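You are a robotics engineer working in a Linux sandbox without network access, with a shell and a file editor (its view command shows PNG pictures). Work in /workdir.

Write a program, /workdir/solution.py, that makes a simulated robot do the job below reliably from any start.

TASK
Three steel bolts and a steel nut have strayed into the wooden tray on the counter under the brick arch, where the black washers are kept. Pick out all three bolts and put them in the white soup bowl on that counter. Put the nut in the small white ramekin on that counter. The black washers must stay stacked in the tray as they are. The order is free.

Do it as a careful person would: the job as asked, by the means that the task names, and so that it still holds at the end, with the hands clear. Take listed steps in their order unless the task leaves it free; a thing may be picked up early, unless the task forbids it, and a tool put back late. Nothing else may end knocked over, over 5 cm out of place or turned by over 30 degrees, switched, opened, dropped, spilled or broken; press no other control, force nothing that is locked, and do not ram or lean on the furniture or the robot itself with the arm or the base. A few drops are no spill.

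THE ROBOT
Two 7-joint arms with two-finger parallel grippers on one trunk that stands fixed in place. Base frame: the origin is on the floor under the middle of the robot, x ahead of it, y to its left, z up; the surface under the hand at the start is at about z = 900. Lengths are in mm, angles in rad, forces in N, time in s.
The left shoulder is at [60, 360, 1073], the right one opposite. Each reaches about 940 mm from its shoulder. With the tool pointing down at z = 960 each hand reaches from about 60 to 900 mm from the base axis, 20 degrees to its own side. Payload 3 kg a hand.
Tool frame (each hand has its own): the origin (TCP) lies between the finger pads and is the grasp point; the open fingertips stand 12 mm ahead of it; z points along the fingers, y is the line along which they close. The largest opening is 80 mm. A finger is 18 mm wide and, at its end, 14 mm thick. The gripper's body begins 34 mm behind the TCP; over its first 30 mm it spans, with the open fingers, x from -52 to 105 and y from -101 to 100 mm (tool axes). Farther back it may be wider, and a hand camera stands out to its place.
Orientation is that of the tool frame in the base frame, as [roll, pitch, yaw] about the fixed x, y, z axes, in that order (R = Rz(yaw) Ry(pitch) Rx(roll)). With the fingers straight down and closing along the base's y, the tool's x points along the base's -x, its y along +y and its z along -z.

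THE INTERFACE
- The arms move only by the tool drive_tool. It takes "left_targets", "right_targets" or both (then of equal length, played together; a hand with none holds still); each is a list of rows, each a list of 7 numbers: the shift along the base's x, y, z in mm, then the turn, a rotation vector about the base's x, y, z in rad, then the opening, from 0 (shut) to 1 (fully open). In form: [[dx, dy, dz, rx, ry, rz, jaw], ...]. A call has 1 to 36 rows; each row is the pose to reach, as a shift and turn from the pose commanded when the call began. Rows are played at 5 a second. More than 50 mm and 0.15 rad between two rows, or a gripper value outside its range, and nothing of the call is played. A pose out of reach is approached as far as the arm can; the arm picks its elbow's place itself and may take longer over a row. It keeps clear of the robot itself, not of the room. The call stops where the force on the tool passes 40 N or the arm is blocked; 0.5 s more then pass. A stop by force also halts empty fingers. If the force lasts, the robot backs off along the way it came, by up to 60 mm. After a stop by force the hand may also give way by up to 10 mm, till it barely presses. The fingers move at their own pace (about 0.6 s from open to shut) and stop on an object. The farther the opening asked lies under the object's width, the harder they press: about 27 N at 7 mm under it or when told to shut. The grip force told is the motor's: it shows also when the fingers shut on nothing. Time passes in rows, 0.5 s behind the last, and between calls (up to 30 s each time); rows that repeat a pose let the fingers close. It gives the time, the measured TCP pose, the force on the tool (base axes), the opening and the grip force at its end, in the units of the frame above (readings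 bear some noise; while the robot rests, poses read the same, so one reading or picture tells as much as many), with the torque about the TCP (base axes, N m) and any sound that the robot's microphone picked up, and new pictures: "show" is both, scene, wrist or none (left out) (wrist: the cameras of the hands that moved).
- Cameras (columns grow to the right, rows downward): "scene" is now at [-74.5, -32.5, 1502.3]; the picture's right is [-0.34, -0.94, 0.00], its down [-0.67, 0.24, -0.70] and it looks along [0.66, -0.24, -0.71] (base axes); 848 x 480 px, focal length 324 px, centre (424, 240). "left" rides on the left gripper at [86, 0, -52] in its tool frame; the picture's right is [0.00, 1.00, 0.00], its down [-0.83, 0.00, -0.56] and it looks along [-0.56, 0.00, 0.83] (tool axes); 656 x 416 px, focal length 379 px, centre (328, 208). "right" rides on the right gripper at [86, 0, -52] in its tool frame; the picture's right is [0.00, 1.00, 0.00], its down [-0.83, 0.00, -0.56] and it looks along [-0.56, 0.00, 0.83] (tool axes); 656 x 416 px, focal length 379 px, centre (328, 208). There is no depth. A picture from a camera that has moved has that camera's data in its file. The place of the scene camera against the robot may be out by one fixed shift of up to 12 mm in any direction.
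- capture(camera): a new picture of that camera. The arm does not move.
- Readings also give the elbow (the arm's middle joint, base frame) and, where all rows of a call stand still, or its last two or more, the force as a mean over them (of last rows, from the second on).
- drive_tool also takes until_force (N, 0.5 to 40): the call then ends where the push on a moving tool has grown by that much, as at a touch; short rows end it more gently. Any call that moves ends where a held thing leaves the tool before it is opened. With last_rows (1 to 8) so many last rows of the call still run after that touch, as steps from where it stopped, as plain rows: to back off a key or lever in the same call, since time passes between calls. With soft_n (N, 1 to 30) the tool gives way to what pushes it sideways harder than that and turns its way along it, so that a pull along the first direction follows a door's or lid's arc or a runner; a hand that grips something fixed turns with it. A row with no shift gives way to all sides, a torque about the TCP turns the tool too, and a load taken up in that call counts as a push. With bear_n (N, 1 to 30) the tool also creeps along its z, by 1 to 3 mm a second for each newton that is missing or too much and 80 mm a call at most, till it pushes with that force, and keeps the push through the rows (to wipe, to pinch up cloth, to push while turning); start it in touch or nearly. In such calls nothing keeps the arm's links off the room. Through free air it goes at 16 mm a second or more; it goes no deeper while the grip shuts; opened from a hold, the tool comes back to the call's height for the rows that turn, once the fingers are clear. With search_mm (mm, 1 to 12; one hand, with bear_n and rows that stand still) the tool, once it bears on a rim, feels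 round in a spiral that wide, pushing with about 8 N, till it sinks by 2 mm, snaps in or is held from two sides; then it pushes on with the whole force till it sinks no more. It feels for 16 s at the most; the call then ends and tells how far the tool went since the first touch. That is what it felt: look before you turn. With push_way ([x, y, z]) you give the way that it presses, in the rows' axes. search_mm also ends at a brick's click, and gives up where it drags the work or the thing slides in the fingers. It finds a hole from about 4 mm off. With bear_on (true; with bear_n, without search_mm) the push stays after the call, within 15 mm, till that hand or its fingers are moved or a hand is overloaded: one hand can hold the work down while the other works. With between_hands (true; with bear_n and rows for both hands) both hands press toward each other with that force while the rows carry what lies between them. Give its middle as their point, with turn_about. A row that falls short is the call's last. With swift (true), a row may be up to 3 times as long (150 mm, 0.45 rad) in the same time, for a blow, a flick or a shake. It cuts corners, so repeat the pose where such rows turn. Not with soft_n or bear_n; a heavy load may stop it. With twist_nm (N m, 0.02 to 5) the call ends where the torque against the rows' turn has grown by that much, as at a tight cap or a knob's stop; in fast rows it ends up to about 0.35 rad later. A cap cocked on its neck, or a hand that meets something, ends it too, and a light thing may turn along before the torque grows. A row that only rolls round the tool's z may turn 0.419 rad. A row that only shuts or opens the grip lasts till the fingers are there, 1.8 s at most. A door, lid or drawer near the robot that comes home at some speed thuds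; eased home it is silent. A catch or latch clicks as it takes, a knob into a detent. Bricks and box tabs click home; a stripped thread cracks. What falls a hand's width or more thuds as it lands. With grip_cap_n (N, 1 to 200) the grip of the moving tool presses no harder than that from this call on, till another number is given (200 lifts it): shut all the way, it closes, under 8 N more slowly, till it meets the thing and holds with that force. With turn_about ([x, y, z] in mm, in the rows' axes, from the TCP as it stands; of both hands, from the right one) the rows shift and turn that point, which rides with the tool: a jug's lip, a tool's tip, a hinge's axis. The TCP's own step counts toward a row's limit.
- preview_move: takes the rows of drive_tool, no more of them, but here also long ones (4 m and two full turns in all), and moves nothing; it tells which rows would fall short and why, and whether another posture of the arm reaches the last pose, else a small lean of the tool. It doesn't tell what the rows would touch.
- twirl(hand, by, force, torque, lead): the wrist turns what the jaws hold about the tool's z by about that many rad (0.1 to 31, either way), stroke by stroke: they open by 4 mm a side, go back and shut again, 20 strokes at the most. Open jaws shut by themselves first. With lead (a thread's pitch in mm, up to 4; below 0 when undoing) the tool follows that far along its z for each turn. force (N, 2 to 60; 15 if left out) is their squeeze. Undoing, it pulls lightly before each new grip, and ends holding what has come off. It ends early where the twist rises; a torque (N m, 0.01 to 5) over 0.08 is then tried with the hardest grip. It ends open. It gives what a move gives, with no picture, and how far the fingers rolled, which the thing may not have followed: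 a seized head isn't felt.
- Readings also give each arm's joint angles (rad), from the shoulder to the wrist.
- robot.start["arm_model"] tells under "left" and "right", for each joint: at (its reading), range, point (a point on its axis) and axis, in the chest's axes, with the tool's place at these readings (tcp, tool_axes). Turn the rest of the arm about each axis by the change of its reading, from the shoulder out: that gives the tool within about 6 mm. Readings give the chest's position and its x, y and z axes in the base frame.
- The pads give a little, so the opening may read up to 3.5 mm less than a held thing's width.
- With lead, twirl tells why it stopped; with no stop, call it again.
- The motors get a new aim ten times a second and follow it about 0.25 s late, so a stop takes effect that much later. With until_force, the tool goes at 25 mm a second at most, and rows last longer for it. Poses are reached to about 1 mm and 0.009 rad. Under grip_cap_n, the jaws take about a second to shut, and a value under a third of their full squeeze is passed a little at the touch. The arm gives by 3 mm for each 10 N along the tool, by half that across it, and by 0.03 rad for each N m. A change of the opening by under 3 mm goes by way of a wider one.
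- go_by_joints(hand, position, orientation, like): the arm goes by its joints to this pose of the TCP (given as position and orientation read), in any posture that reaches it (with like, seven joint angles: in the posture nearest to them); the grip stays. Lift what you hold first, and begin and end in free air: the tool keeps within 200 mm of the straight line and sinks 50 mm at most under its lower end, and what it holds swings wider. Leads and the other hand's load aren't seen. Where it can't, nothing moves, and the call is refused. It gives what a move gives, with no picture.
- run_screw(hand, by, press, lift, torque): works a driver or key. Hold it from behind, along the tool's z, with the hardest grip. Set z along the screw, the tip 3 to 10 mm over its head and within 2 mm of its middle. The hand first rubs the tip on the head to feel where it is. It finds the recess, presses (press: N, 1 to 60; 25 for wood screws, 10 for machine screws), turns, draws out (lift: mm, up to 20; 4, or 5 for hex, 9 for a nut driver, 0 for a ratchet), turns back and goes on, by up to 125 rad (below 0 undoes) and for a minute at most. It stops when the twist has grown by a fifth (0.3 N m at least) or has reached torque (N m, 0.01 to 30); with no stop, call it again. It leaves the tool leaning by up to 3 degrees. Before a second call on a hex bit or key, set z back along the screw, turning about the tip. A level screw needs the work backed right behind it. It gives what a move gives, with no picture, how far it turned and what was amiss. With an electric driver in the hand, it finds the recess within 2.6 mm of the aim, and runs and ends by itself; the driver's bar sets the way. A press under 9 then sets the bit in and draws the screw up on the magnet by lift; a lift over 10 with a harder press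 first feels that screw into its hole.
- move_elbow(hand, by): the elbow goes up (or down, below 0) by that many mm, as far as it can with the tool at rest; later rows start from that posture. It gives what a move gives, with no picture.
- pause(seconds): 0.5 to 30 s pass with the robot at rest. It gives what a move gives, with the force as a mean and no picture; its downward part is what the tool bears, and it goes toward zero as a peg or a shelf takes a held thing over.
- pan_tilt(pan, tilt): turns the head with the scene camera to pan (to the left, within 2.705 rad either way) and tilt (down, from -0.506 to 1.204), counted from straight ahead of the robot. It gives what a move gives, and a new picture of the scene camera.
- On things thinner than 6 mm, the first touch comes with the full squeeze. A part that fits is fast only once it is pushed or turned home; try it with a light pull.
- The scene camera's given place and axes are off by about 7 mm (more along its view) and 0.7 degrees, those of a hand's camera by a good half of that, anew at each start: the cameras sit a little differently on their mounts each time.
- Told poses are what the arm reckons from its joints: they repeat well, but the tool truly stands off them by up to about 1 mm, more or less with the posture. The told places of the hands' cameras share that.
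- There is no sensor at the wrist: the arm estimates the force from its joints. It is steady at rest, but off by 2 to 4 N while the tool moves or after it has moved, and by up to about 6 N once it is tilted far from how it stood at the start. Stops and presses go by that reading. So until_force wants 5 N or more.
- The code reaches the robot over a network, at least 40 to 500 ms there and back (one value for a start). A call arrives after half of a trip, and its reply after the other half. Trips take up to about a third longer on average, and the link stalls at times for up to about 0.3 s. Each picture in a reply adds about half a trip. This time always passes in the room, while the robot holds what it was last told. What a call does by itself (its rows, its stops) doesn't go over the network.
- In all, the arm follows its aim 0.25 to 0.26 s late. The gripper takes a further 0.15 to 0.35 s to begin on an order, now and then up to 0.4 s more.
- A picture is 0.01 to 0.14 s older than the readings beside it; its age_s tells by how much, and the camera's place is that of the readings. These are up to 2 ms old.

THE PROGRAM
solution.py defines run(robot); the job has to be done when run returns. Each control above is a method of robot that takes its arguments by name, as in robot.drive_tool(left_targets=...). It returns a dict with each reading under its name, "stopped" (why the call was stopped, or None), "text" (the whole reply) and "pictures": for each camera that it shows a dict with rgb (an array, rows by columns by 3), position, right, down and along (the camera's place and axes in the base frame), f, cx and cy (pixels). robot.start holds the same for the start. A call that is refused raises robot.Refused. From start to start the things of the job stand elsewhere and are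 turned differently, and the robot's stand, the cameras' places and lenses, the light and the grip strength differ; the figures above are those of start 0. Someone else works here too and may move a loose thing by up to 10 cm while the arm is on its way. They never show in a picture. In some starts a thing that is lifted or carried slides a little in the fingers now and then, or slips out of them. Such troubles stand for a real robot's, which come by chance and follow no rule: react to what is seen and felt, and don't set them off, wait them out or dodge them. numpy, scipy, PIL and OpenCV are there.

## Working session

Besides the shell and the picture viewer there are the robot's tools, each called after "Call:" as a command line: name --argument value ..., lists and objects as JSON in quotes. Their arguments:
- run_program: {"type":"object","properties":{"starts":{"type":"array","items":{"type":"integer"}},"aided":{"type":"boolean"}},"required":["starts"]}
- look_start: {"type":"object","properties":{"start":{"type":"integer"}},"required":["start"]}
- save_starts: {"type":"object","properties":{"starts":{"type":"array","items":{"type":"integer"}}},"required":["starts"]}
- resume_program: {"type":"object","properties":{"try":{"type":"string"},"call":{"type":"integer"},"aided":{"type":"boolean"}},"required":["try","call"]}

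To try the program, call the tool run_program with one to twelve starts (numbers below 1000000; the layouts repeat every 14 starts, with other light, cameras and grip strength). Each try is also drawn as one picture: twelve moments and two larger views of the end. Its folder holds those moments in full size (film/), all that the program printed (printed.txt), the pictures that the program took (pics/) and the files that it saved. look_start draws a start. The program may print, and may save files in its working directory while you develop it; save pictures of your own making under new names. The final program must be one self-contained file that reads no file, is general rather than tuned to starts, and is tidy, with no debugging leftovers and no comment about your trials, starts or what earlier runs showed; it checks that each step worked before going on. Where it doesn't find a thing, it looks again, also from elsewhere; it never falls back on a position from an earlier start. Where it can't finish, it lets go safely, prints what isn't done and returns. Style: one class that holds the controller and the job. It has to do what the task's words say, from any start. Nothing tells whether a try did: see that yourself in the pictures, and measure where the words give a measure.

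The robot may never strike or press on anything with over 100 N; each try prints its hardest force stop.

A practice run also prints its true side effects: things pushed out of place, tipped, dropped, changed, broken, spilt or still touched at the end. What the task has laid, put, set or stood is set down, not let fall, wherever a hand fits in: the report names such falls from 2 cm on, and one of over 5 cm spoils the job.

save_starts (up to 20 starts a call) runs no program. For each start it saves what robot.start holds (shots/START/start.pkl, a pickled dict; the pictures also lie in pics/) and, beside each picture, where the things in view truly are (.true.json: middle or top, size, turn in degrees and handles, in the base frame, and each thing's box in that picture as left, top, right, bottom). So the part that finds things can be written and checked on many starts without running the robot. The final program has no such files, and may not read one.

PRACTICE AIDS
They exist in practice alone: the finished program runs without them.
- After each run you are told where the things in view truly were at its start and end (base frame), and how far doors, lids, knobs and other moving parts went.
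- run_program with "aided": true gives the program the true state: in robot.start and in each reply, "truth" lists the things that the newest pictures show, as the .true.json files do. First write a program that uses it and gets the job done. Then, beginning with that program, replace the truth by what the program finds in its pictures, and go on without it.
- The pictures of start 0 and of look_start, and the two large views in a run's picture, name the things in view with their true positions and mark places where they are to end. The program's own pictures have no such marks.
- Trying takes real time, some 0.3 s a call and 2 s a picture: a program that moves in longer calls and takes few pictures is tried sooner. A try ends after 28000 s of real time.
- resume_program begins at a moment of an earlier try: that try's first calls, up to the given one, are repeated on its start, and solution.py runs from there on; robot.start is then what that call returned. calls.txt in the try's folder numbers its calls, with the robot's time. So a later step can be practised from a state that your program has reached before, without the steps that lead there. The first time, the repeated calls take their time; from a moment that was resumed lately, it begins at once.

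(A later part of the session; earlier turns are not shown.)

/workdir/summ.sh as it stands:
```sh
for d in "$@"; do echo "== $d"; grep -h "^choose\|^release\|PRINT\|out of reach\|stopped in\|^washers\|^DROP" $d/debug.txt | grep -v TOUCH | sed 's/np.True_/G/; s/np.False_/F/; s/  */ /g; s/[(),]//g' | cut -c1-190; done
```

```bash
cd /workdir && sed -n 288,480p sol.py
```

```text
            best = np.unravel_index(np.argmax(merit), merit.shape)
            results.append((merit[best], np.array([*xy[best], angle]), fit[best] / (share[best] + 0.01), share[best]))
        return max(results, key=lambda result: result[0])[1:]

    def refine_place(self, views, name, place):
        angles = place[2] + (np.linspace(-0.06, 0.06, 7) if name == "tray" else np.zeros(1))
        return self.best_place(views, name, place[:2] - 9, place[:2] + 9, 1.5 if name == "tray" else 1.0, angles)

    def locate(self, views, name, area):
        """Searches an area for a holder; gives its place, or None."""
        step, angles = (4.0, np.arange(-1.6, 1.6, 0.08)) if name == "tray" else (2.0, [0.0])
        place, fit, seen = self.refine_place(views, name, self.best_place(views, name, *area, step, angles)[0])
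        return place if fit > 0.3 and seen > 1.2 else None

    def follow_holders(self, view):
        """Corrects the places of the holders in view, and notes those that are no longer there."""
        for name in HOLDERS:
            if self.depth_in(name, view.origin) > 0.9 * (COUNTER - view.origin[2]):
                place, fit, seen = self.refine_place([view], name, self.places[name])
                if seen > 0.6 and fit > 0.4:
                    self.places[name] = place
                elif seen > 0.2 and fit < 0.25:
                    self.shifted.add(name)

    def find_washers(self, view):
        """The stack is the darkest spot in the tray; gives its place and the size of its dark patch."""
        xy = self.grid(self.places["tray"][:2] - 160, self.places["tray"][:2] + 160, 1.0)
        log, seen = self.from_above(view, xy, WASHERS.middle)
        inside = ndimage.minimum_filter(seen, 21) & (self.depth_in("tray", xy) > 20)
        place = xy[inside][np.argmin(self.blur(log[..., 0], 6)[inside])]
        red = log[inside & (self.distance(xy, place) < 45), 0]
        return SimpleNamespace(place=place, area=np.sum(red < 0.65 * np.percentile(red, 2) + 0.35 * np.median(red)))

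    # ----------------------------------------------------------------- parts

    @staticmethod
    def wireframe(kind):
        """Short pieces of a part's edges: their middles, runs and weights, and the normals of the faces at them."""
        pieces, axis = [], np.array([1.0, 0, 0])
        for sides, radius, start, end, weights in PARTS[kind].prisms:
            turn = np.arange(2 * sides + 2) * np.pi / sides
            spokes = np.column_stack([0 * turn, np.cos(turn), np.sin(turn)])
            for k in range(0, 2 * sides, 2):
                a, face, b, next_face = radius * spokes[k], spokes[k + 1], radius * spokes[k + 2], spokes[k + 3]
                lines = ((a + start * axis, b + start * axis, -axis), (a + end * axis, b + end * axis, axis),
                         (b + start * axis, b + end * axis, next_face))
                for (p, q, other), weight in zip(lines, weights):
                    count = int(np.ceil(np.linalg.norm(q - p) / 5.5)) if weight else 0
                    pieces += [(p + (q - p) * (i + 0.5) / count, (q - p) / count, weight, (face, other)) for i in range(count)]
        middles, runs, weights, normals = map(np.array, zip(*pieces))
        return SimpleNamespace(middles=middles, runs=runs, weights=weights, normals=normals)

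    def part_match(self, view, kind, poses):
        """How well a part's visible edges and its plain grey face agree with the picture, for each pose."""
        wire, frames = self.wires[kind], self.frame(poses)
        camera = np.einsum("ni,nij->nj", view.origin - poses[:, :3], frames)
        facing = np.inner(camera, wire.normals) > (wire.middles[:, None] * wire.normals).sum(-1)
        on_top = facing & (np.inner(frames[:, 2], wire.normals) > 0.8)
        pixels = self.project(view, self.placed(wire.middles, poses))
        du, dv = np.moveaxis(self.project(view, self.placed(wire.middles + wire.runs, poses)) - pixels, -1, 0)
        length = np.hypot(du, dv) + 1e-6
        edges = cv2.remap(view.edges, pixels, None, cv2.INTER_LINEAR)
        clear = cv2.remap(view.clear, pixels, None, cv2.INTER_NEAREST)
        agreement = (edges[..., 0] * (du * du - dv * dv) - edges[..., 1] * 2 * du * dv) / length ** 2
        weights = (0.4 * facing.any(-1) + 0.6 * on_top.any(-1)) * wire.weights * length
        outline = (agreement * weights * clear).sum(1) / (weights * (0.6 * clear + 0.4)).sum(1)
        face = self.placed(PARTS[kind].face, poses)
        grey = self.sample(view, view.grey, face).sum(1) / (self.sample(view, view.clear, face).sum(1) + 0.01)
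        mottle = np.sort(np.abs(np.diff(self.sample(view, view.tone, face))))[:, :-2].mean(1)
        return outline * (0.3 + 0.7 * grey) / (1 + (mottle / 0.2) ** 2)

    def evolve(self, views, kind, poses, spread, rounds):
        """Improves a crowd of poses by keeping the best and scattering them ever less."""
        for scale in np.geomspace(1, 0.15, rounds):
            fits = np.mean([self.part_match(view, kind, poses) for view in views], 0)
            best = poses[np.argsort(-fits)[:12]]
            poses = np.vstack([best, np.repeat(best, 14, 0) + self.random.normal(size=(168, 6)) * spread * scale])
        return SimpleNamespace(kind=kind, pose=best[0], fit=fits.max())

    def fit_part(self, view, kind, guess):
        """The best sighting near a guessed pose, at the same height and slope."""
        poses = np.tile(guess, (600, 1))
        poses[1:, :2] += self.random.normal(0, 2.5, (599, 2))
        poses[1:, 3] += self.random.normal(0, 0.03 if kind == "bolt" else 0.2, 599)
        if kind == "bolt":
            poses[200:, :2] += self.random.normal(0, 5, (400, 1)) * self.heading(guess[3])
            poses[400:, 3] += np.pi
        return self.evolve([view], kind, poses, np.array([1.5, 1.5, 0, 0.04 if kind == "bolt" else 0.15, 0, 0]), 7)

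    def fit_askew(self, views, kind, centre):
        """Sightings, from several views, of a part near a place that may lean, stand on edge or lie on a rim."""
        hazy = [SimpleNamespace(**{**vars(view), "edges": self.blur(view.edges, 2.5)}) for view in views]
        spread, rough = np.array([3, 3, 3, 0.15, 0.2, 0.25]), []
        for spot in self.grid(centre[:2] - 90, centre[:2] + 91, 30.0).reshape(-1, 2):
            low, high = [*(spot - 18), 0, -np.pi, -2.2, -0.5], [*(spot + 18), 0, np.pi, 2.2, 0.5]
            poses = self.random.uniform(low, high, (1500, 6))
            poses[:, 4] = poses[:, 4] / 2 if kind == "bolt" else np.clip(poses[:, 4], 0, np.pi / 2)
            poses[poses[:, 4] == 0, 5] = 0
            points = self.placed(self.wires[kind].middles[::3], poses)
            poses[:, 2] = (self.support(points) - points[..., 2]).max(1)
            rough.append(self.evolve(hazy, kind, poses, 1.5 * spread, 6))
        crowds = [sighting.pose + self.random.normal(size=(2000, 6)) * spread for sighting in self.ranked(rough)[:8]]
        return self.ranked(self.evolve(views, kind, crowd, spread, 20) for crowd in crowds)

    @staticmethod
    def ranked(sightings):
        return sorted(sightings, key=lambda sighting: -sighting.fit)

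    def template(self, kind, angle):
        """A part's outline from above as weights and normals, and the weights of its plain face."""
        along, across = np.moveaxis(self.local(self.grid((-32, -32), (33, 33), 1.0), np.zeros(2), angle), -1, 0)
        if kind == "bolt":
            normal, aside = np.pi / 2, np.where(np.abs(along) < 26, np.abs(across), 99)
            lines, face = np.exp(-(aside - 2.5) ** 2) + 0.5 * np.exp(-(aside - 5) ** 2 / 2), aside < 2
        else:
            normal = np.round(np.arctan2(across, along) / (np.pi / 3)) * np.pi / 3
            outside = along * np.cos(normal) + across * np.sin(normal) - 10.5
            lines, face = np.exp(-outside ** 2), np.abs(outside + 2.6) < 0.8
        return lines, normal + angle, face / face.sum()

    def part_guesses(self, view, kind, hints):
        """Rough poses of parts that lie flat; those near the hinted places are preferred."""
        level, span = COUNTER + 12, min(1.7 * (view.origin[2] - COUNTER), 280)
        xy = self.grid(view.origin[:2] - span, view.origin[:2] + span, 1.0)
        log, seen = self.from_above(view, xy, level)
        edges = self.edges(log - self.blur(log, 2.5), 0.6, 0.008) * seen[..., None]
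        steel = self.sample(view, view.grey, np.dstack([xy, np.full(seen.shape, level)]))
        if kind == "bolt":
            angles = np.arange(40) * np.pi / 40
        else:
            angles, steel = np.arange(5) * np.pi / 15, steel - np.linalg.norm(edges, axis=-1)
        maps = np.array([self.edge_match(edges, lines, normal) + 0.3 * self.correlate(steel, face)
                         for lines, normal, face in (self.template(kind, angle) for angle in angles)])
        merit = maps.max(0) * seen * (self.inland[self.cell(xy)] > 5) * (self.support(xy) < level + 10)
        peaks = (merit == ndimage.maximum_filter(merit, 11)) & (merit > 0.4)
        points, yaws = xy[peaks], angles[maps[:, peaks].argmax(0)]
        away = np.min([self.distance(points, hint) for hint in hints], 0)
        height, slope = PARTS[kind].rest
        z = self.floor(points) + height
        points += (points - view.origin[:2]) * ((z + 4.6 - level) / (level - view.origin[2]))[:, None]
        guesses = np.column_stack([points, z, yaws, np.full_like(z, slope), np.zeros_like(z)])
        return guesses[np.argsort(0.002 * np.minimum(away, 130) - merit[peaks])[:16]]

    def shown(self, view, part):
        """The share of a part that a picture shows from near enough, past fingers and walls."""
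        face = self.placed(PARTS[part.kind].face, part.pose)
        rays = face + np.arange(10, 42, 2)[:, None, None] * (view.origin - face) / (view.origin - face)[:, 2:]
        visible = (self.support(rays) < rays[..., 2]).all(0) * self.sample(view, view.clear, face[None])
        return visible.mean() * (np.linalg.norm(part.pose[:3] - view.origin) < 360)

    def credible(self, views, sighting, part):
        """Whether a sighting can be this part: it fits, lies where a part can, and is nothing known already.

        It must fit better on the patterned counter and where a grip has failed, less well where the part is expected.
        """
        face = self.placed(PARTS[part.kind].face, sighting.pose)
        body = self.placed(self.wires[part.kind].middles, sighting.pose)
        others = [self.placed(PARTS[other.kind].face, other.pose) for other in self.lying() if other is not part]
        needed = (0.42 + 0.1 * (self.support(sighting.pose) == COUNTER) - 0.1 * (self.distance(sighting.pose, part.pose) < 6)
                  + 0.1 * any(self.distance(sighting.pose, failed) < 20 for failed in part.failed_grips))
        return (sighting.fit > needed and max(self.shown(view, sighting) for view in views) > 0.65
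                and (self.inland[self.cell(face)] > 3).all() and (body[:, 2] < self.support(body) - 4).mean() < 0.15
                and self.distance(sighting.pose, self.washers.place) > WASHERS.radius
                and all((self.distance(face[:, None], other).min(1) < 7).mean() < 0.5 for other in others))

    def follow_parts(self, view):
        """Corrects the poses of the parts in view, marks those that are gone as lost, and looks for the lost ones."""
        for part in self.lying():
            if self.shown(view, part) > 0.85:
                sighting = self.fit_part(view, part.kind, part.pose)
                part.lost = not self.credible([view], sighting, part)
                part.pose = part.pose if part.lost else sighting.pose
        for kind in PARTS:
            hints = [part.pose for part in self.parts if part.lost and part.kind == kind]
            guesses = [*hints, *self.part_guesses(view, kind, hints)] if hints else []
            for sighting in self.ranked(self.fit_part(view, kind, guess) for guess in guesses):
                lost = [part for part in self.parts if part.lost and part.kind == kind]
                part = min(lost, key=lambda part: self.distance(part.pose, sighting.pose), default=None)
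                if part and self.credible([view], sighting, part):
                    part.pose, part.lost = sighting.pose, False

    def lying(self):
        return [part for part in self.parts if not part.lost and part is not self.held]

    def is_home(self, part):
        goal = PARTS[part.kind].goal
        return self.depth_in(goal, part.pose) > 12 and part.pose[2] < COUNTER + HOLDERS[goal].rim - 10

    # ---------------------------------------------------------------- motion

    def pose(self, hand):
        roll, pitch, yaw = self.reading[hand + "_orientation"]
        yaw += 2 * np.pi * np.round((self.yaw[hand] - yaw) / (2 * np.pi))
```

```bash
cd /workdir && sed -n 480,666p sol.py
```

```text
        yaw += 2 * np.pi * np.round((self.yaw[hand] - yaw) / (2 * np.pi))
        return np.array([*self.reading[hand + "_position"], yaw, -pitch, roll % (2 * np.pi) - np.pi])

    def holding(self, hand):
        return self.opening[hand] == 0 and self.reading[hand + "_width"] > 4

    def move(self, hand, *targets, step=40.0, **options):
        """Goes through the poses in straight lines, by at most step mm a row; tells whether it arrived."""
        path = [self.pose(hand)]
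        for target in targets:
            change = target - path[-1]
            count = int(max(np.linalg.norm(change[:3]) / step, np.abs(change[3:]).sum() / 0.12)) + 1
            path += list(np.linspace(path[-1], target, count + 1)[1:])
        self.trail = np.array([self.within_reach(hand, pose) for pose in path + path[-1:]])
        for leg in np.array_split(self.trail[1:], -(-len(path) // 24)):
            now = self.pose(hand)
            turns = Rotation.from_matrix(self.frame(leg) @ self.frame(now).T).as_rotvec()
            rows = np.column_stack([leg[:, :3] - now[:3], turns, np.full(len(leg), self.opening[hand] / FULL_OPENING)])
            try:
                self.reading = self.robot.drive_tool(**{hand + "_targets": rows.tolist()}, **options)
            except self.robot.Refused:
                return False
            self.yaw[hand] = (now[3] + leg[-1, 3]) / 2
            if self.reading["stopped"] or np.linalg.norm((self.pose(hand) - leg[-1]) * [1, 1, 1, 50, 50, 50]) > 6:
                return False
        return True

    def within_reach(self, hand, pose):
        """A pose in free air, drawn toward the shoulder if the arm is too short for it."""
        if pose[2] < CARRY_LEVEL - 3:
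            return pose
        inward = np.pad((SHOULDERS[hand][:2] - pose[:2]) / self.distance(pose, SHOULDERS[hand]), (0, 4))
        poses = pose + np.arange(0, 200, 2.0)[:, None] * inward
        return poses[np.argmax(self.posture(hand, poses)[0] < FULL_STRETCH)]

    def set_fingers(self, hand, opening):
        self.opening[hand] = float(min(opening, FULL_OPENING))
        rows = [[0, 0, 0, 0, 0, 0, self.opening[hand] / FULL_OPENING]] * 3
        self.reading = self.robot.drive_tool(**{hand + "_targets": rows})

    def rise(self, hand):
        now = self.pose(hand)
        return now[2] > CARRY_LEVEL - 3 or self.move(hand, self.at_height(now, CARRY_LEVEL), step=15)

    def travel(self, hand, target, opening=None):
        """Goes to a pose by a way above tray and vessels, and sets the fingers meanwhile."""
        if not self.rise(hand):
            return False
        if opening is not None:
            self.opening[hand] = float(opening)
        return self.move(hand, self.at_height(target, max(target[2], TRAVEL_LEVEL)), target)

    def descend(self, hand, pose, beyond):
        """Lowers the hand gently to a pose and some way beyond, or till it touches."""
        if self.move(hand, pose + 6 * UP, step=5, until_force=7):
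            self.move(hand, pose - beyond * UP, step=2, until_force=6)

    def park(self, hand):
        """Brings a hand up and out to its own side; tells whether it is there."""
        rest = np.array([520, SIDE[hand] * 540, COUNTER + 360, SIDE[hand] * 0.5, 0.2, 0])
        now = self.pose(hand)
        if np.linalg.norm(now[:3] - rest[:3]) < 40:
            return True
        via = self.at_height(now + 0.2 * (rest - now), max(now[2], COUNTER + 190))
        return self.rise(hand) and self.move(hand, via, rest)

    def use(self, hand):
        """Makes room for a hand to work."""
        if not any(self.park(OTHER[hand]) for _ in range(2)):
            raise RuntimeError(f"the {OTHER[hand]} hand cannot get out of the way")
        self.hand = hand

    # -------------------------------------------------------------- planning

    def posture(self, hand, poses):
        """The arm's stretch, the wrist's bend and the hand's twist at these poses, with the elbow up."""
        axes = self.tool_axes(poses)
        arm = poses[..., :3] - WRIST_BEHIND * axes[..., 2] - SHOULDERS[hand]
        across = arm - (arm * axes[..., 2]).sum(-1, keepdims=True) * axes[..., 2]
        x, y, z = (arm - WRIST_ASIDE * across / np.linalg.norm(across, axis=-1, keepdims=True)).T
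        stretch, bearing = np.sqrt(x * x + y * y + z * z), np.arctan2(y, x)
        fold = np.arccos(np.clip((stretch ** 2 + FOREARM ** 2 - UPPER_ARM ** 2) / (2 * stretch * FOREARM), -1, 1))
        slope = np.arcsin(z / stretch) - fold - 0.21
        forearm = np.stack([np.cos(slope) * np.cos(bearing), np.cos(slope) * np.sin(bearing), np.sin(slope)], -1)
        x, y, z = np.einsum("...i,...ij->j...", forearm, axes)
        plain = poses[..., 3] - bearing
        return stretch, np.arccos(z), SIDE[hand] * (plain + (np.arctan2(y, x) - plain + np.pi) % (2 * np.pi) - np.pi)

    def reaches(self, hand, poses):
        stretch, bend, twist = self.posture(hand, poses)
        return (stretch < FULL_STRETCH) & (bend > 0.3) & (twist > -0.3) & (twist < 3.9)

    def workable(self, hand, poses):
        return self.reaches(hand, poses) & self.reaches(hand, poses + 70 * UP)

    def map_heights(self, skip):
        """Maps the height of all known things but one part, each widened by a margin."""
        stack = self.distance(self.cells, self.washers.place) < WASHERS.radius + 4
        heights = np.where(stack, WASHERS.top + 4, self.support(self.cells))
        for part in self.lying():
            if part is not skip:
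                points = self.placed(self.wires[part.kind].middles, part.pose)
                np.maximum.at(heights, self.cell(points), points[:, 2])
        self.skyline = cv2.dilate(heights, cv2.getStructuringElement(cv2.MORPH_ELLIPSE, (7, 7)))

    @staticmethod
    def hand_points(opening):
        """Points on the underside of fingers, body and camera, in the tool's axes."""
        profile = ((0, FINGERTIP), (7, FINGERTIP), (14, FINGERTIP), (16, -7), (19, -11), (22, -16), (26, -22))
        fingers = [(x, side * (opening / 2 + y), z) for x, side in product((-9, 0, 9), (-1, 1)) for y, z in profile]
        body = [(x, y, z) for y in np.linspace(-101, 101, 27) for x, z in ((-27, -60), (-18, -34), (18, -34), (27, -60))]
        ends = [(x, y, -34) for x, y in product((-9, 0, 9), (-101, 101))]
        profile = ((-52, -80), (-52, -63), (-52, -46), (-42, -46), (-32, -46), (75, -56), (85, -50), (95, -43), (105, -37))
        fittings = [(x, y, z) for y in np.linspace(-21, 21, 5) for x, z in profile]
        return np.array(fingers + body + ends + fittings, float)

    def lowest(self, poses, points):
        """For each pose, the least height of the tool at which these points of it stay clear."""
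        offsets = points @ self.tool_axes(poses).swapaxes(1, 2)
        return (self.skyline[self.cell(poses[:, None, :3] + offsets)] - offsets[..., 2]).max(1) + 2

    def pinches(self, part):
        """The ways to close the fingers on a part: (heading, width, places along its axis, cost)."""
        frame = self.frame(part.pose)
        if part.kind == "bolt":
            styles = [(0, 10, (4, -4, 10, -12, -20), 0), (0, 18, (24,), 20), (np.pi / 2, 60, (0,), 25)]
            styles += [(side * skew, 10 + 26 * skew, (0, -6), 28 * skew) for side in (-1, 1) for skew in (0.35, 0.7)]
            return [(part.pose[3] + np.pi / 2 + skew, *rest) for skew, *rest in styles]
        faces = [(frame[:, 0], 10)] + [(frame[:, 1:] @ self.heading(k * np.pi / 6), 21) for k in (1, 3, 5)]
        return [(np.arctan2(y, x) + skew, width + 6 * abs(skew) + 10 * abs(z), (0,), 24 * abs(skew) + 30 * abs(z))
                for (x, y, z), width in faces if abs(z) < 0.7 for skew in (0, -0.25, 0.25, 0.5)]

    def plan_grips(self, hand, part):
        """The hand's grips on a part that stay clear of all else, the best first."""
        plans, axis = [], self.frame(part.pose)[:, 0]
        for (closing, width, slides, penalty), gap in product(self.pinches(part), (13, 8, 4)):
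            opening = min(width + 2 * gap, FULL_OPENING)
            yaws = closing % np.pi + np.pi * np.arange(-2.5, 2)
            options = product(yaws, np.arange(-0.3, 0.75, 0.1), (0, -0.1, 0.1, -0.2, 0.2), slides, (0, -4, 4, -8, 8))
            yaw, pitch, roll, slide, aside = np.array(list(options)).T
            spots = part.pose[:3] + slide[:, None] * axis
            poses = np.column_stack([spots, yaw, pitch, roll])
            axes = self.tool_axes(poses)
            poses[:, :3] += aside[:, None] * axes[..., 0] - 7 * axes[..., 2]
            lowest = self.lowest(poses, self.hand_points(opening))
            poses[:, 2] = np.maximum(lowest, spots[:, 2])
            bite = FINGERTIP - ((spots - poses[:, :3]) * axes[..., 2]).sum(1)
            cost = (penalty + 0.8 * (13 - gap) + 0.3 * np.abs(slide - slides[0]) + 0.2 * aside ** 2 + 2 * np.abs(yaw)
                    + 30 * pitch ** 2 + 20 * np.maximum(-pitch, 0) + 40 * np.abs(roll) + 3 * np.maximum(5 - bite, 0))
            for failed in part.failed_grips:
                cost += 15 * np.exp(-(((poses - failed) / [8, 8, 20, 0.3, 0.3, 0.15]) ** 2).sum(1))
            grounded = lowest > np.maximum(spots[:, 2], poses[:, 2] - 1)
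            plans += [SimpleNamespace(hand=hand, pose=poses[i], opening=opening, cost=cost[i], grounded=grounded[i])
                      for i in np.flatnonzero((bite > 0.5) & self.workable(hand, poses))]
        return sorted(plans, key=lambda plan: plan.cost)

    def in_hand(self, part, pose, width):
        """How a part sits in a hand that grips it at this pose."""
        axes = self.tool_axes(pose)
        points = (self.placed(self.wires[part.kind].middles, part.pose) - pose[:3]) @ axes
        return SimpleNamespace(part=part, width=width, points=points, middle=(part.pose[:3] - pose[:3]) @ axes,
                               frame=axes.T @ self.frame(part.pose), yaw=pose[3])

    def plan_release(self, hand, load, spots, spot_costs):
        """The pose over one of the spots from which the load has the least way left to settle, or None."""
        options = product(range(len(spots)), SIDE[hand] * np.arange(-1.2, 3.7, 0.15), np.arange(-0.2, 0.85, 0.1))
        index, yaw, pitch = np.array(list(options)).T
        xy, rest = spots[index.astype(int)], self.floor(spots).min() + PARTS[load.part.kind].rest[0]
        poses = np.column_stack([xy, np.full_like(yaw, rest), yaw, pitch, np.zeros_like(yaw)])
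        poses[:, :3] -= self.tool_axes(poses) @ load.middle
        cost = spot_costs[index.astype(int)] + 2 * np.abs(yaw - load.yaw) + 10 * pitch ** 2
        keep = self.workable(hand, poses)
        if not keep.any():
            return None
        poses, cost = poses[keep], cost[keep]
        pile = self.lowest(poses, load.points) - poses[:, 2]
        fall = np.maximum(self.lowest(poses, self.hand_points(load.width + 6)) - poses[:, 2], pile)
        cost += fall + pile + 3 * np.maximum(fall - 15, 0)
        best = np.argmin(cost)
        return SimpleNamespace(pose=poses[best] + fall[best] * UP, fall=fall[best], pile=pile[best], cost=cost[best])

    def plan_delivery(self, hand, load):
        """A release in the part's vessel; while more are to come, it keeps off the middle."""
        goal = PARTS[load.part.kind].goal
        offsets = np.array(list(product(np.linspace(-1, 1, 7), repeat=2))) * (18 if goal == "bowl" else 9)
        more = sum(part.kind == load.part.kind and not self.is_home(part) for part in self.parts) > 1
        costs = 0.3 * np.abs(np.linalg.norm(offsets, axis=1) - 18 * more)
```

```bash
cd /workdir && bash summ.sh runs/010_start31 runs/010_start38 runs/010_start41
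```

```text
== runs/010_start31
washers [742. 144.] 390 [ 0.5 -1. ]
choose bolt [701.67 83.66 912.3 -0.01 0.07 0. ] 'left' [705.66 83.64 920.  -0.01 0.  0. ] 36 1.3 G 4.2
PRINT The bolt does not lie as planned for; starting over.
choose bolt [712.28 50.82 912.3 0.12 0.07 0. ] 'left' [722.11 52.66 922.24 0.12 0.  -0.1 ] 18 20.0 G 5.0
release [ 649.53 -158.37 923.78 0.3 0. 0. ] fall 2.4 pile 2.4
DROP bolt [715. 32.] [18 -131 -354]
PRINT The bolt slipped out of the fingers.
choose bolt [702.46 28.94 912.3 0.05 0.07 0. ] 'left' [702.46 28.94 920.  -0.3  0.  0. ] 45.1 12.5 G 5.7
release [ 645.88 -162.31 921.38 -0.3 0. 0. ] fall 2.2 pile 2.2
PRINT The bowl is not where it was; looking for it.
release [584.88 14.69 916.38 -0.3 0. 0. ] fall 2.2 pile 2.2
PRINT The bowl is not where it was; looking for it.
PRINT The tray is not where it was; looking for it.
washers [773. 177.] 721 [-1. 1.]
PRINT Looking for a bolt.
choose bolt [758. 190.83 912.3 -0.05 0.07 0. ] None 2.3
PRINT No safe grip on the bolt was found; looking at it again.
choose bolt [702.41 7.81 912.3 5.92 0.07 0. ] None 2.2
PRINT No safe grip on the bolt was found; looking at it again.
PRINT Looking for a bolt.
choose bolt [702.04 7.76 912.3 5.91 0.07 0. ] None 2.7
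PRINT No safe grip on the bolt was found; looking at it again.
PRINT Looking for a bolt.
choose bolt [702.11 7.83 912.3 5.91 0.07 0. ] None 3.3
PRINT No safe grip on the bolt was found; looking at it again.
PRINT Looking for a bolt.
choose bolt [702.28 7.95 912.3 5.92 0.07 0. ] None 2.8
PRINT No safe grip on the bolt was found; looking at it again.
choose bolt [758.36 191.17 912.3 -0.04 0.07 0. ] None 3.0
PRINT No safe grip on the bolt was found; looking at it again.
PRINT Looking for a bolt.
choose bolt [758.24 190.92 912.3 -0.04 0.07 0. ] None 2.2
PRINT No safe grip on the bolt was found; looking at it again.
PRINT Looking for a bolt.
choose bolt [758.31 191. 912.3 -0.04 0.07 0. ] None 2.7
PRINT No safe grip on the bolt was found; looking at it again.
PRINT Looking for a bolt.
choose bolt [758.44 190.74 912.3 -0.04 0.07 0. ] None 2.3
PRINT No safe grip on the bolt was found; looking at it again.
choose nut [773.7 205.75 911. 0.5 1.57 0. ] None 2.5
PRINT No safe grip on the nut was found; looking at it again.
PRINT Looking for a nut.
choose nut [773.81 205.83 911. 0.49 1.57 0. ] None 2.0
PRINT No safe grip on the nut was found; looking at it again.
PRINT Looking for a nut.
choose nut [773.78 205.69 911. 0.51 1.57 0. ] None 2.3
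PRINT No safe grip on the nut was found; looking at it again.
PRINT Looking for a nut.
choose nut [773.64 205.69 911. 0.49 1.57 0. ] None 1.7
PRINT No safe grip on the nut was found; looking at it again.
choose bolt [703.09 8.3 912.3 5.93 0.07 0. ] 'left' [703.09 8.3  920.  1.22 0.  0. ] 80.0 29.5 G 4.9
release [ 640.42 -163.88 938.16 1.2 0. 0. ] fall 19.2 pile 2.2
DROP bolt [654. -73.] [-61 -12 -242]
PRINT The bolt slipped out of the fingers.
PRINT The bowl is not where it was; looking for it.
PRINT The bowl is not where it was; looking for it.
washers [719. 38.] 370 [ 1. -1.]
PRINT Not done: a bolt is not in the bowl; a bolt was not seen in the bowl; a bolt is not in the bowl; a nut was not seen in the ramekin; the washers were not seen to stand as they did.
== runs/010_start38
washers [792. 94.] 375 [ 0. -0.5]
choose bolt [831.2 34.93 912.3 0.01 0.07 0. ] 'right' [835.34 34.98 922.85 0.01 0.5  0. ] 36 16.5 G 3.0
release [ 858.05 -219.26 925.69 0. 0.4 0. ] fall 4.8 pile 4.6
DROP bolt [ 843. -109.] [-74 -19 -324]
PRINT The bolt slipped out of the fingers.
choose bolt [832.89 -74.39 906.3 0.2 0.07 0. ] 'right' [830.57 -74.15 918.26 0.2  0.3  -0.1 ] 18 32.5 G 3.1
release [ 844.69 -196.84 924.56 0.3 0.3 0. ] fall 2.4 pile 2.4
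choose bolt [751.54 34.92 912.3 0. 0.07 0. ] 'right' [754.83 34.93 920.84 0.  0.1  0. ] 36 4.2 G 4.1
release [ 856.69 -225.06 926.27 0. 0.1 0. ] fall 6.8 pile 4.9
choose bolt [831.48 155.23 912.3 0.01 0.07 0. ] 'left' [834.77 155.25 920.84 0.01 0.1  0. ] 36 4.2 G RELAY 2.5
PRINT The bolt does not lie as planned for; starting over.
choose bolt [815.29 180.18 912.3 0.15 0.07 0. ] 'left' [819.24 180.76 921.  0.15 0.  0. ] 26 8.6 G RELAY 2.9
release [649.34 -89.35 916.02 0.15 0. 0. ] fall 2.1 pile 2.1
choose bolt [644.83 -90.61 906.42 0.14 0.07 0. ] 'right' [648.78 -90.04 914.  0.14 0.  0. ] 36 1.2 G 3.7
release [ 851.27 -212.31 930.03 0.15 0.1 0. ] fall 11.1 pile 8.0
DROP bolt [ 851. -212.] [-177 74 -222]
PRINT The bolt slipped out of the fingers.
choose nut [752.56 154.91 911. 0.02 1.57 0. ] 'right' [753.37 155.4  922.56 0.54 0.4  0. ] 47.0 18.9 G 2.8
release [ 834.25 -483.4 929.98 0. 0.1 0. ] fall 11.2 pile 5.1
DROP nut [704. 80.] [7 -244 -527]
PRINT The nut slipped out of the fingers.
choose nut [717.5 92.24 911. 0.16 1.57 0. ] 'right' [716.44 88.32 917.76 -1.66 0.  0.1 ] 48.5 16.5 G 2.7
release [ 830.62 -484.01 934.04 -1.2 0.1 0. ] fall 19.0 pile 3.5
PRINT The ramekin is not where it was; looking for it.
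release [643.77 -94.47 914. -1.65 0. 0. ] fall 3.4 pile 3.0
PRINT The ramekin is not where it was; looking for it.
PRINT The bowl is not where it was; looking for it.
PRINT Looking for a nut.
PRINT The tray is not where it was; looking for it.
washers [662. 22.] 232 [ 1.5 -2. ]
PRINT Looking for a nut.
PRINT The bowl is not where it was; looking for it.
PRINT Looking for a nut.
choose nut [650.49 -86.75 928.75 2.74 1.34 0.26] 'right' [648.44 -86.98 932.97 0.11 0.3  0. ] 50.11913358388338 13.8 G 4.2
PRINT The fingers did not get the nut; looking again.
PRINT Looking for a nut.
PRINT The bowl is not where it was; looking for it.
PRINT Looking for a nut.
PRINT The bowl is not where it was; looking for it.
PRINT Looking for a nut.
choose nut [648.14 -79.65 914.87 0.8 1.84 0.19] 'right' [647.44 -79.6  920.84 -0.07 0.1  0. ] 52.60387714455886 22.3 G 3.1
PRINT The fingers did not get the nut; looking again.
PRINT Looking for a nut.
choose nut [648.48 -80.73 917.09 3.33 1.29 0.82] 'right' [652.97 -82.05 920.84 -0.29 -0.1  0. ] 40.38159488246619 24.4 G 3.1
PRINT The fingers did not get the nut; looking again.
PRINT Looking for a nut.
choose nut [647.08 -80.55 916.48 2.19 1.54 -0.16] 'right' [648.47 -80.67 921.55 -3.22 0.2  0. ] 50.12379220532747 20.0 G 2.3
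PRINT The fingers did not get the nut; looking again.
PRINT Looking for a nut.
PRINT The bowl is not where it was; looking for it.
PRINT Looking for a nut.
choose nut [648.51 -80.41 916.33 3.19 1.21 -0.17] 'right' [653.78 -79.73 921.55 0.13 -0.2  0. ] 31.734979520881705 29.0 G 2.3
PRINT The fingers did not get the nut; looking again.
washers [662. 26.] 286 [ 2.5 -0.5]
PRINT Not done: a nut was not seen in the ramekin.
== runs/010_start41
washers [742. 94.] 375 [-0.5 -0.5]
choose bolt [701.21 34.85 912.3 0.01 0.07 0. ] 'left' [705.2  34.89 920.  0.01 0.  0. ] 36 1.3 G 5.4
release [ 615.87 -145.07 920.32 -0.15 0. 0. ] fall 2.1 pile 2.1
DROP bolt [ 628. -128.] [-96 47 -226]
PRINT The bolt slipped out of the fingers.
choose bolt [781.12 34.68 912.3 0.01 0.07 0. ] 'left' [784.41 34.71 920.84 0.01 0.1  0. ] 36 4.2 G 4.2
release [ 602.03 -141.63 930.4 0.75 0.1 0. ] fall 11.0 pile 3.4
DROP bolt [678. -95.] [-60 -10 -264]
PRINT The bolt slipped out of the fingers.
choose bolt [680.3 -78.49 906.3 0.25 0.07 0. ] 'left' [684.16 -77.48 916.  0.25 0.  0. ] 26 11.8 G 4.2
release [ 602.51 -141.82 930.67 0.75 0. 0. ] fall 11.9 pile 3.7
choose nut [701.75 154.58 911. -0.01 1.57 0. ] 'right' [700.54 153.89 921.55 0.51 0.2  0. ] 47.0 13.1 G 3.8
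release [ 623.63 -403.29 930. 0.15 0. 0. ] fall 10.9 pile 4.1
DROP nut [652. 99.] [6 -179 -454]
PRINT The nut slipped out of the fingers.
choose nut [666.64 108.23 911. 0.19 1.57 0. ] 'right' [666.64 108.23 920.  -1.63 0.  0. ] 48.5 15.3 G 3.7
release [ 623.61 -401.89 932.8 -1.8 -0.1 0. ] fall 15.4 pile 3.1
PRINT The ramekin is not where it was; looking for it.
release [585.81 45.04 915.44 -1.65 0. 0. ] fall 2.0 pile 2.0
PRINT The bowl is not where it was; looking for it.
PRINT The ramekin is not where it was; looking for it.
PRINT Looking for a nut.
PRINT The tray is not where it was; looking for it.
washers [750. 127.] 93 [15.5 12. ]
PRINT Looking for a nut.
choose nut [590.45 47.57 911. -0.07 1.57 0. ] 'right' [589.76 47.62 917.68 -1.64 0.  0.1 ] 47.0 7.3 G 3.6
PRINT The nut does not lie as planned for; starting over.
choose bolt [723. 123.72 912.3 3.11 0.07 0. ] None 2.5
PRINT No safe grip on the bolt was found; looking at it again.
PRINT Looking for a bolt.
choose bolt [716.62 137.35 912.3 6.14 0.07 0. ] 'left' [712.67 137.9  920.  -0.14 0.  0. ] 36 5.6 G 5.8
PRINT The fingers did not get the bolt; looking again.
PRINT Looking for a bolt.
choose bolt [716.23 137. 912.3 6.14 0.07 0. ] 'left' [696.57 140.48 918.14 -0.14 0.  -0.1 ] 36 12.5 G 5.5
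PRINT The fingers did not get the bolt; looking again.
PRINT Looking for a bolt.
choose bolt [716.37 137. 912.3 6.14 0.07 0. ] 'left' [712.42 137.57 920.  3.  0.  0. ] 36 11.3 G 6.9
PRINT The fingers did not get the bolt; looking again.
choose nut [736.35 112.94 911. -0.09 1.57 0. ] None 1.5
PRINT No safe grip on the nut was found; looking at it again.
PRINT Looking for a nut.
choose nut [690.97 122.5 910.62 -1.26 1.9 0.05] 'right' [690.33 117.87 920.84 -1.71 -0.1  0. ] 48.484677112122604 24.3 G 4.0
PRINT The fingers did not get the nut; looking again.
PRINT Looking for a nut.
choose nut [589.95 45.87 933.67 1.59 1.37 -0.57] 'right' [590.  47.26 933.67 -1.6  0.2  0. ] 47.09618987092102 4.7 F 3.4
PRINT The fingers did not get the nut; looking again.
PRINT Looking for a nut.
choose nut [589.54 46.73 933.35 0.95 1.44 -0.05] 'right' [589.44 46.04 933.35 -1.72 -0.1  0. ] 47.584450097921966 12.1 F 2.6
PRINT The fingers did not get the nut; looking again.
choose bolt [717.53 137.32 912.3 6.18 0.07 0. ] 'left' [721.5  136.92 920.  -0.1  0.  0. ] 36 4.8 G 4.2
PRINT The fingers did not get the bolt; looking again.
PRINT Looking for a bolt.
choose bolt [716.95 134.85 914.12 -0.11 0.15 -0.4 ] 'left' [716.27 134.68 920.84 0.24 0.1  0. ] 45.1 15.7 G 3.7
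PRINT The fingers did not get the bolt; looking again.
PRINT Looking for a bolt.
choose bolt [716.33 135.22 914.87 -0.14 0.07 -0.28] 'left' [720.18 133.98 923.13 3.  0.  -0.1 ] 36 17.5 G 3.9
PRINT The fingers did not get the bolt; looking again.
PRINT Looking for a bolt.
choose bolt [716.75 135.15 914.39 -0.13 0.08 -0.19] 'left' [739.11 132.34 921.55 -0.13 0.2  0. ] 44 21.5 G 4.0
PRINT The fingers did not get the bolt; looking again.
choose nut [691.94 124. 911. -0.81 1.57 0. ] 'right' [693.06 119.45 920.84 -1.33 -0.1  0. ] 37.0 24.7 G 2.4
PRINT The fingers did not get the nut; looking again.
PRINT Looking for a nut.
choose nut [589.72 46.82 934.13 0.61 1.44 0.33] 'right' [589.72 46.82 934.13 -0.13 0.  0. ] 51.201339822563 15.9 F 2.8
PRINT The fingers did not get the nut; looking again.
PRINT Looking for a nut.
choose nut [589.55 49.08 932.98 2.12 1.47 -1.2 ] 'right' [590.32 54.92 932.98 -1.7  0.3  0. ] 47.62076116524235 17.0 F 2.5
PRINT The fingers did not get the nut; looking again.
PRINT Looking for a nut.
choose nut [589.98 50.88 932.1 -0.4 1.58 0.27] 'right' [591.35 50.69 932.1  -1.7  0.  -0.2 ] 47.120483540104175 15.2 F 2.8
PRINT The fingers did not get the nut; looking again.
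choose bolt [718.16 136.12 914.39 -0.14 0.08 -0.19] 'right' [723.84 135.32 922.12 -0.14 0.3  0. ] 36 11.5 G 4.1
PRINT The bolt does not lie as planned for; starting over.
PRINT Looking for a bolt.
PRINT The tray is not where it was; looking for it.
washers [749. 126.] 560 [14. 8.5]
PRINT Looking for a bolt.
PRINT The bowl is not where it was; looking for it.
PRINT Looking for a bolt.
choose bolt [718. 139.65 914.79 -0.14 0.08 -0.3 ] 'right' [712.87 141.35 920.43 0.21 0.4  -0.1 ] 45.1 26.0 G 3.7
PRINT The fingers did not get the bolt; looking again.
washers [728. 124.] 669 [-7. 5.5]
PRINT Not done: a bolt was not seen in the bowl; a nut is not in the ramekin; the washers were not seen to stand as they did.
```

```bash
cd /workdir && for r in 31:"702.46 28.94 912" 38:"717.5  *92.24" 41:"666.64 108.23 911"; do s=${r%%:*}; echo == $s; sed 's/  */ /g' runs/010_start$s/debug.txt | grep -A22 "^choose.*${r#*:}" | cut -c1-220; done
```

```text
== 31
choose bolt [702.46 28.94 912.3 0.05 0.07 0. ] ('left', ([702.46, 28.94, 920. , -0.3 , 0. , 0. ]), 45.1, (12.5), np.True_) 5.7
 [39 t=101.4] l 11 [702.3, 28.8, 965.0] [-3.139, -0.003, -0.3] [0.4, -0.3, -0.2] 45.1 0.0 
 holder tray [742.5 144. 0. ] fit 0.47 seen 0.18 [ 0.5 -1. ]
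 sight bolt [701. 29. 912.] 0.58 True
parts [40] 0.1s ('b', '', ([701, 29, 912]), (0.04), ([-1.8, 0.8])) ('b', '', ([782, 84, 912]), (0.01), ([-0.4, -1.3]))
 [41 t=103.0] l 2 [700.7, 28.9, 955.4] [-3.141, -0.002, -0.299] [0.6, -1.2, -1.3] 45.1 0.0 
 [42 t=105.1] l 7 [701.5, 28.9, 926.1] [-3.141, -0.002, -0.299] [-0.5, -0.6, -1.2] 45.1 0.2 
 [43 t=107.4] l 11 [701.7, 28.7, 918.6] [-3.14, 0.0, -0.3] [0.2, -0.8, -0.5] 45.1 0.0 stopped in row 8 (left hand): TOUCH
 [44 t=108.5] l 2 [700.9, 28.7, 919.7] [-3.14, 0.0, -0.3] [-0.1, 0.3, -0.5] 45.1 0.0 
 [45 t=114.5] l 3 [701.1, 28.5, 920.2] [-3.142, 0.002, -0.297] [2.8, -1.3, -2.0] 16.1 26.7 
 [46 t=116.2] l 5 [700.6, 28.9, 974.7] [3.13, 0.005, -0.293] [1.3, -1.0, -4.5] 16.7 27.5 
release [ 645.88 -162.31 921.38 -0.3 0. 0. ] fall 2.2 pile 2.2
 [47 t=119.2] l 10 [646.4, -161.9, 977.4] [-3.138, -0.009, -0.302] [2.1, 0.7, -0.7] 16.5 26.6 
 holder bowl [ 639. -167. 0.] fit 0.13 seen 0.63 [-3. -3.]
PRINT The bowl is not where it was; looking for it.
 [49 t=123.0] l 10 [614.0, -139.5, 1099.4] [3.133, -0.487, -0.728] [-0.4, -0.8, -5.2] 18.7 26.8 
 holder tray [733.5 139.5 0.06] fit -0.02 seen 0.19 [ 19.5 230.5]
 holder bowl [ 641. -164. 0.] fit 0.06 seen 0.80 [0. 0.]
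 holder ramekin [ 641. -365. 0.] fit 0.71 seen 0.31 [ 0. -1.]
 [51 t=126.0] l 9 [642.0, -167.6, 1161.1] [-3.135, -0.356, -0.134] [-0.2, 1.1, -5.1] 11.0 26.3 
 holder tray [739.5 141. -0.06] fit -0.05 seen 0.28 [ 38.5 205. ]
 holder bowl [ 641. -164. 0.] fit 0.03 seen 0.73 [0. 0.]
 holder ramekin [ 641. -365. 0.] fit 0.81 seen 0.94 [ 0. -1.]
== 38
choose nut [717.5 92.24 911. 0.16 1.57 0. ] ('right', ([716.44, 88.32, 917.76, -1.66, 0. , 0.1 ]), (48.5), (16.5), np.True_) 2.7
 [115 t=247.5] r 24 [715.9, 88.8, 963.0] [-3.042, -0.004, -1.664] [0.5, -0.2, -0.5] 49.0 0.1 
 holder tray [793.5 103.5 -0.02] fit 0.71 seen 0.15 [1.5 8.5]
 sight nut [717. 91. 911.] 0.68 True
parts [116] 0.1s ('n', '', ([717, 91, 911]), (0.18), ([-0.3, -0.8]))
 [117 t=248.9] r 2 [715.7, 86.4, 951.9] [-3.04, 0.005, -1.663] [0.2, 0.4, -0.1] 49.0 0.1 
 [118 t=250.9] r 7 [715.7, 87.7, 924.2] [-3.043, -0.004, -1.661] [-0.1, -0.6, 1.6] 49.0 0.1 
 [119 t=253.0] r 11 [715.6, 87.8, 915.3] [-3.043, -0.004, -1.662] [-0.7, -0.6, 2.1] 49.0 0.0 stopped in row 8 (right hand): TOUCH
 [120 t=254.0] r 2 [715.9, 86.5, 916.6] [-3.042, 0.005, -1.661] [0.2, -0.2, 0.0] 49.0 0.0 
 [121 t=259.9] r 3 [714.9, 86.8, 916.5] [-3.051, 0.005, -1.657] [1.3, 0.6, 0.3] 26.4 40.0 
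 [122 t=261.5] r 5 [715.3, 86.5, 974.9] [-3.049, 0.005, -1.661] [0.7, -1.1, -2.2] 26.4 39.4 
release [ 830.62 -484.01 934.04 -1.2 0.1 0. ] fall 19.0 pile 3.5
 [123 t=265.2] r 13 [724.7, -234.1, 975.5] [-3.082, -0.035, -1.489] [0.0, 0.9, -2.2] 26.4 39.8 
 [124 t=268.4] r 13 [829.3, -483.0, 974.8] [3.131, -0.101, -1.192] [-7.7, 5.1, -3.4] 28.8 39.8 
 holder ramekin [ 830. -484. 0.] fit 0.18 seen 0.58 [1. 0.]
PRINT The ramekin is not where it was; looking for it.
 [126 t=272.1] r 15 [789.2, -477.5, 1101.1] [-3.133, -0.497, -0.162] [-1.1, -0.3, -3.3] 26.4 40.3 
 holder bowl [ 845. -216. 0.] fit -0.00 seen 0.24 [ 10. -26.]
 holder ramekin [ 830. -491. 0.] fit 0.01 seen 1.00 [ 1. -7.]
 [128 t=274.7] r 9 [836.3, -489.6, 1160.2] [3.138, -0.3, -0.756] [1.4, 0.8, -3.4] 26.4 40.0 
 holder bowl [ 845. -216. 0.] fit -0.00 seen 0.52 [ 10. -26.]
 holder ramekin [ 824. -490. 0.] fit 0.00 seen 1.00 [-5. -6.]
 holder ramekin [ 822. -654. 0.] fit 0.17 seen 1.44 [ -7. -170.]
== 41
choose nut [666.64 108.23 911. 0.19 1.57 0. ] ('right', ([666.64, 108.23, 920. , -1.63, 0. , 0. ]), (48.5), (15.3), np.True_) 3.7
 [76 t=177.4] r 23 [666.9, 107.7, 965.3] [-3.141, -0.002, -1.635] [-0.1, 0.5, 0.7] 48.5 0.0 
 holder tray [744.5 85.5 0. ] fit 0.72 seen 0.17 [ 2.5 -9.5]
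 sight bolt [782. 155. 912.] 0.71 True
 sight nut [667. 108. 911.] 0.82 True
parts [77] 0.1s ('b', '', ([782, 155, 912]), (-0.0), ([-0.2, 0.2])) ('n', '', ([667, 108, 911]), (0.18), ([0.8, 0.1]))
 [78 t=179.1] r 2 [666.5, 108.3, 954.8] [3.14, 0.006, -1.636] [1.0, 0.3, 0.7] 48.5 0.2 
 [79 t=181.1] r 7 [666.7, 108.2, 925.5] [3.14, 0.0, -1.63] [0.3, 0.0, 0.1] 48.5 0.1 
 [80 t=183.1] r 10 [666.6, 108.1, 918.4] [3.142, 0.0, -1.63] [0.4, -0.8, 0.8] 48.5 0.1 stopped in row 7 (right hand): TOUCH
 [81 t=184.1] r 2 [667.5, 107.9, 919.3] [3.14, -0.002, -1.63] [0.8, -1.0, -1.0] 48.5 0.1 
 [82 t=190.1] r 3 [667.6, 108.2, 919.4] [-3.138, -0.002, -1.626] [1.4, -0.3, -1.5] 26.0 30.6 
 [83 t=191.7] r 5 [666.6, 107.6, 975.5] [3.131, 0.0, -1.63] [0.3, 0.0, -4.6] 26.0 31.2 
release [ 623.61 -401.89 932.8 -1.8 -0.1 0. ] fall 15.4 pile 3.1
 [84 t=195.5] r 13 [744.6, -184.5, 974.8] [3.14, 0.047, -1.707] [1.3, -0.4, -3.0] 26.2 31.1 
 [85 t=198.5] r 12 [623.3, -402.0, 976.7] [3.138, 0.101, -1.801] [0.5, -1.1, -3.2] 26.2 31.0 
 holder ramekin [ 632. -413. 0.] fit 0.00 seen 0.68 [63. 5.]
PRINT The ramekin is not where it was; looking for it.
 [87 t=203.7] r 22 [579.8, -401.0, 1100.3] [3.14, -0.508, -0.078] [1.4, 0.5, -5.4] 26.2 31.1 
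 holder bowl [ 601. -165. 0.] fit 0.00 seen 0.39 [-9. -8.]
 holder ramekin [ 621. -404. 0.] fit 0.00 seen 1.00 [52. 14.]
 [89 t=206.3] r 9 [629.9, -409.7, 1159.0] [-3.14, -0.298, -0.674] [0.2, 0.6, -6.3] 26.2 30.8 
 holder bowl [ 601. -165. 0.] fit -0.00 seen 0.51 [-9. -8.]
 holder ramekin [ 617. -412. 0.] fit 0.00 seen 1.00 [48. 6.]
```

```bash
cd /workdir && grep -ho "stopped in row [0-9]* ([a-z]* hand): .*" runs/*/debug.txt | sed 's/row [0-9]* ([a-z]* hand)//; s/[0-9.]\+/N/g' | cut -c1-200 | sort | uniq -c; echo; for r in runs/00[5-9]* runs/010*; do awk '/^choose/{k=$2} /\] [lr] 3 \[/{ if ($NF+0>15 && $(NF-1)+0>0.0) printf "%s:%s ", substr(k,1,1), $(NF-1)}' $r/debug.txt; done | tr ' ' '\n' | sort | uniq -c | awk '{printf "%s(%s) ",$2,$1}'
```

```text
    171 stopped in : TOUCH
      1 stopped in : the force on the tool passed its limit at N N (
      1 stopped in : the force on the tool passed its limit at N N (th
      1 stopped in : the force on the tool passed its limit at N N (the
      1 stopped in : the force on the tool passed its limit at N N (the readings are from after the stop)
      2 stopped in : the force on the tool passed its limit at N N (the readings are from after the stop) (hand on the other arm)
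      6 stopped in : the held thing left the tool

b:16.1(1) b:59.3(1) b:59.4(1) b:65.8(1) b:7.6(1) b:8.4(15) b:8.5(19) b:8.6(33) b:8.7(10) b:8.8(15) b:8.9(1) b:9.0(1) n:19.8(7) n:19.9(9) n:20.0(15) n:20.1(2) n:20.2(1) n:20.3(1) n:22.7(1) n:26.0(1) n:26.4(1) 
```

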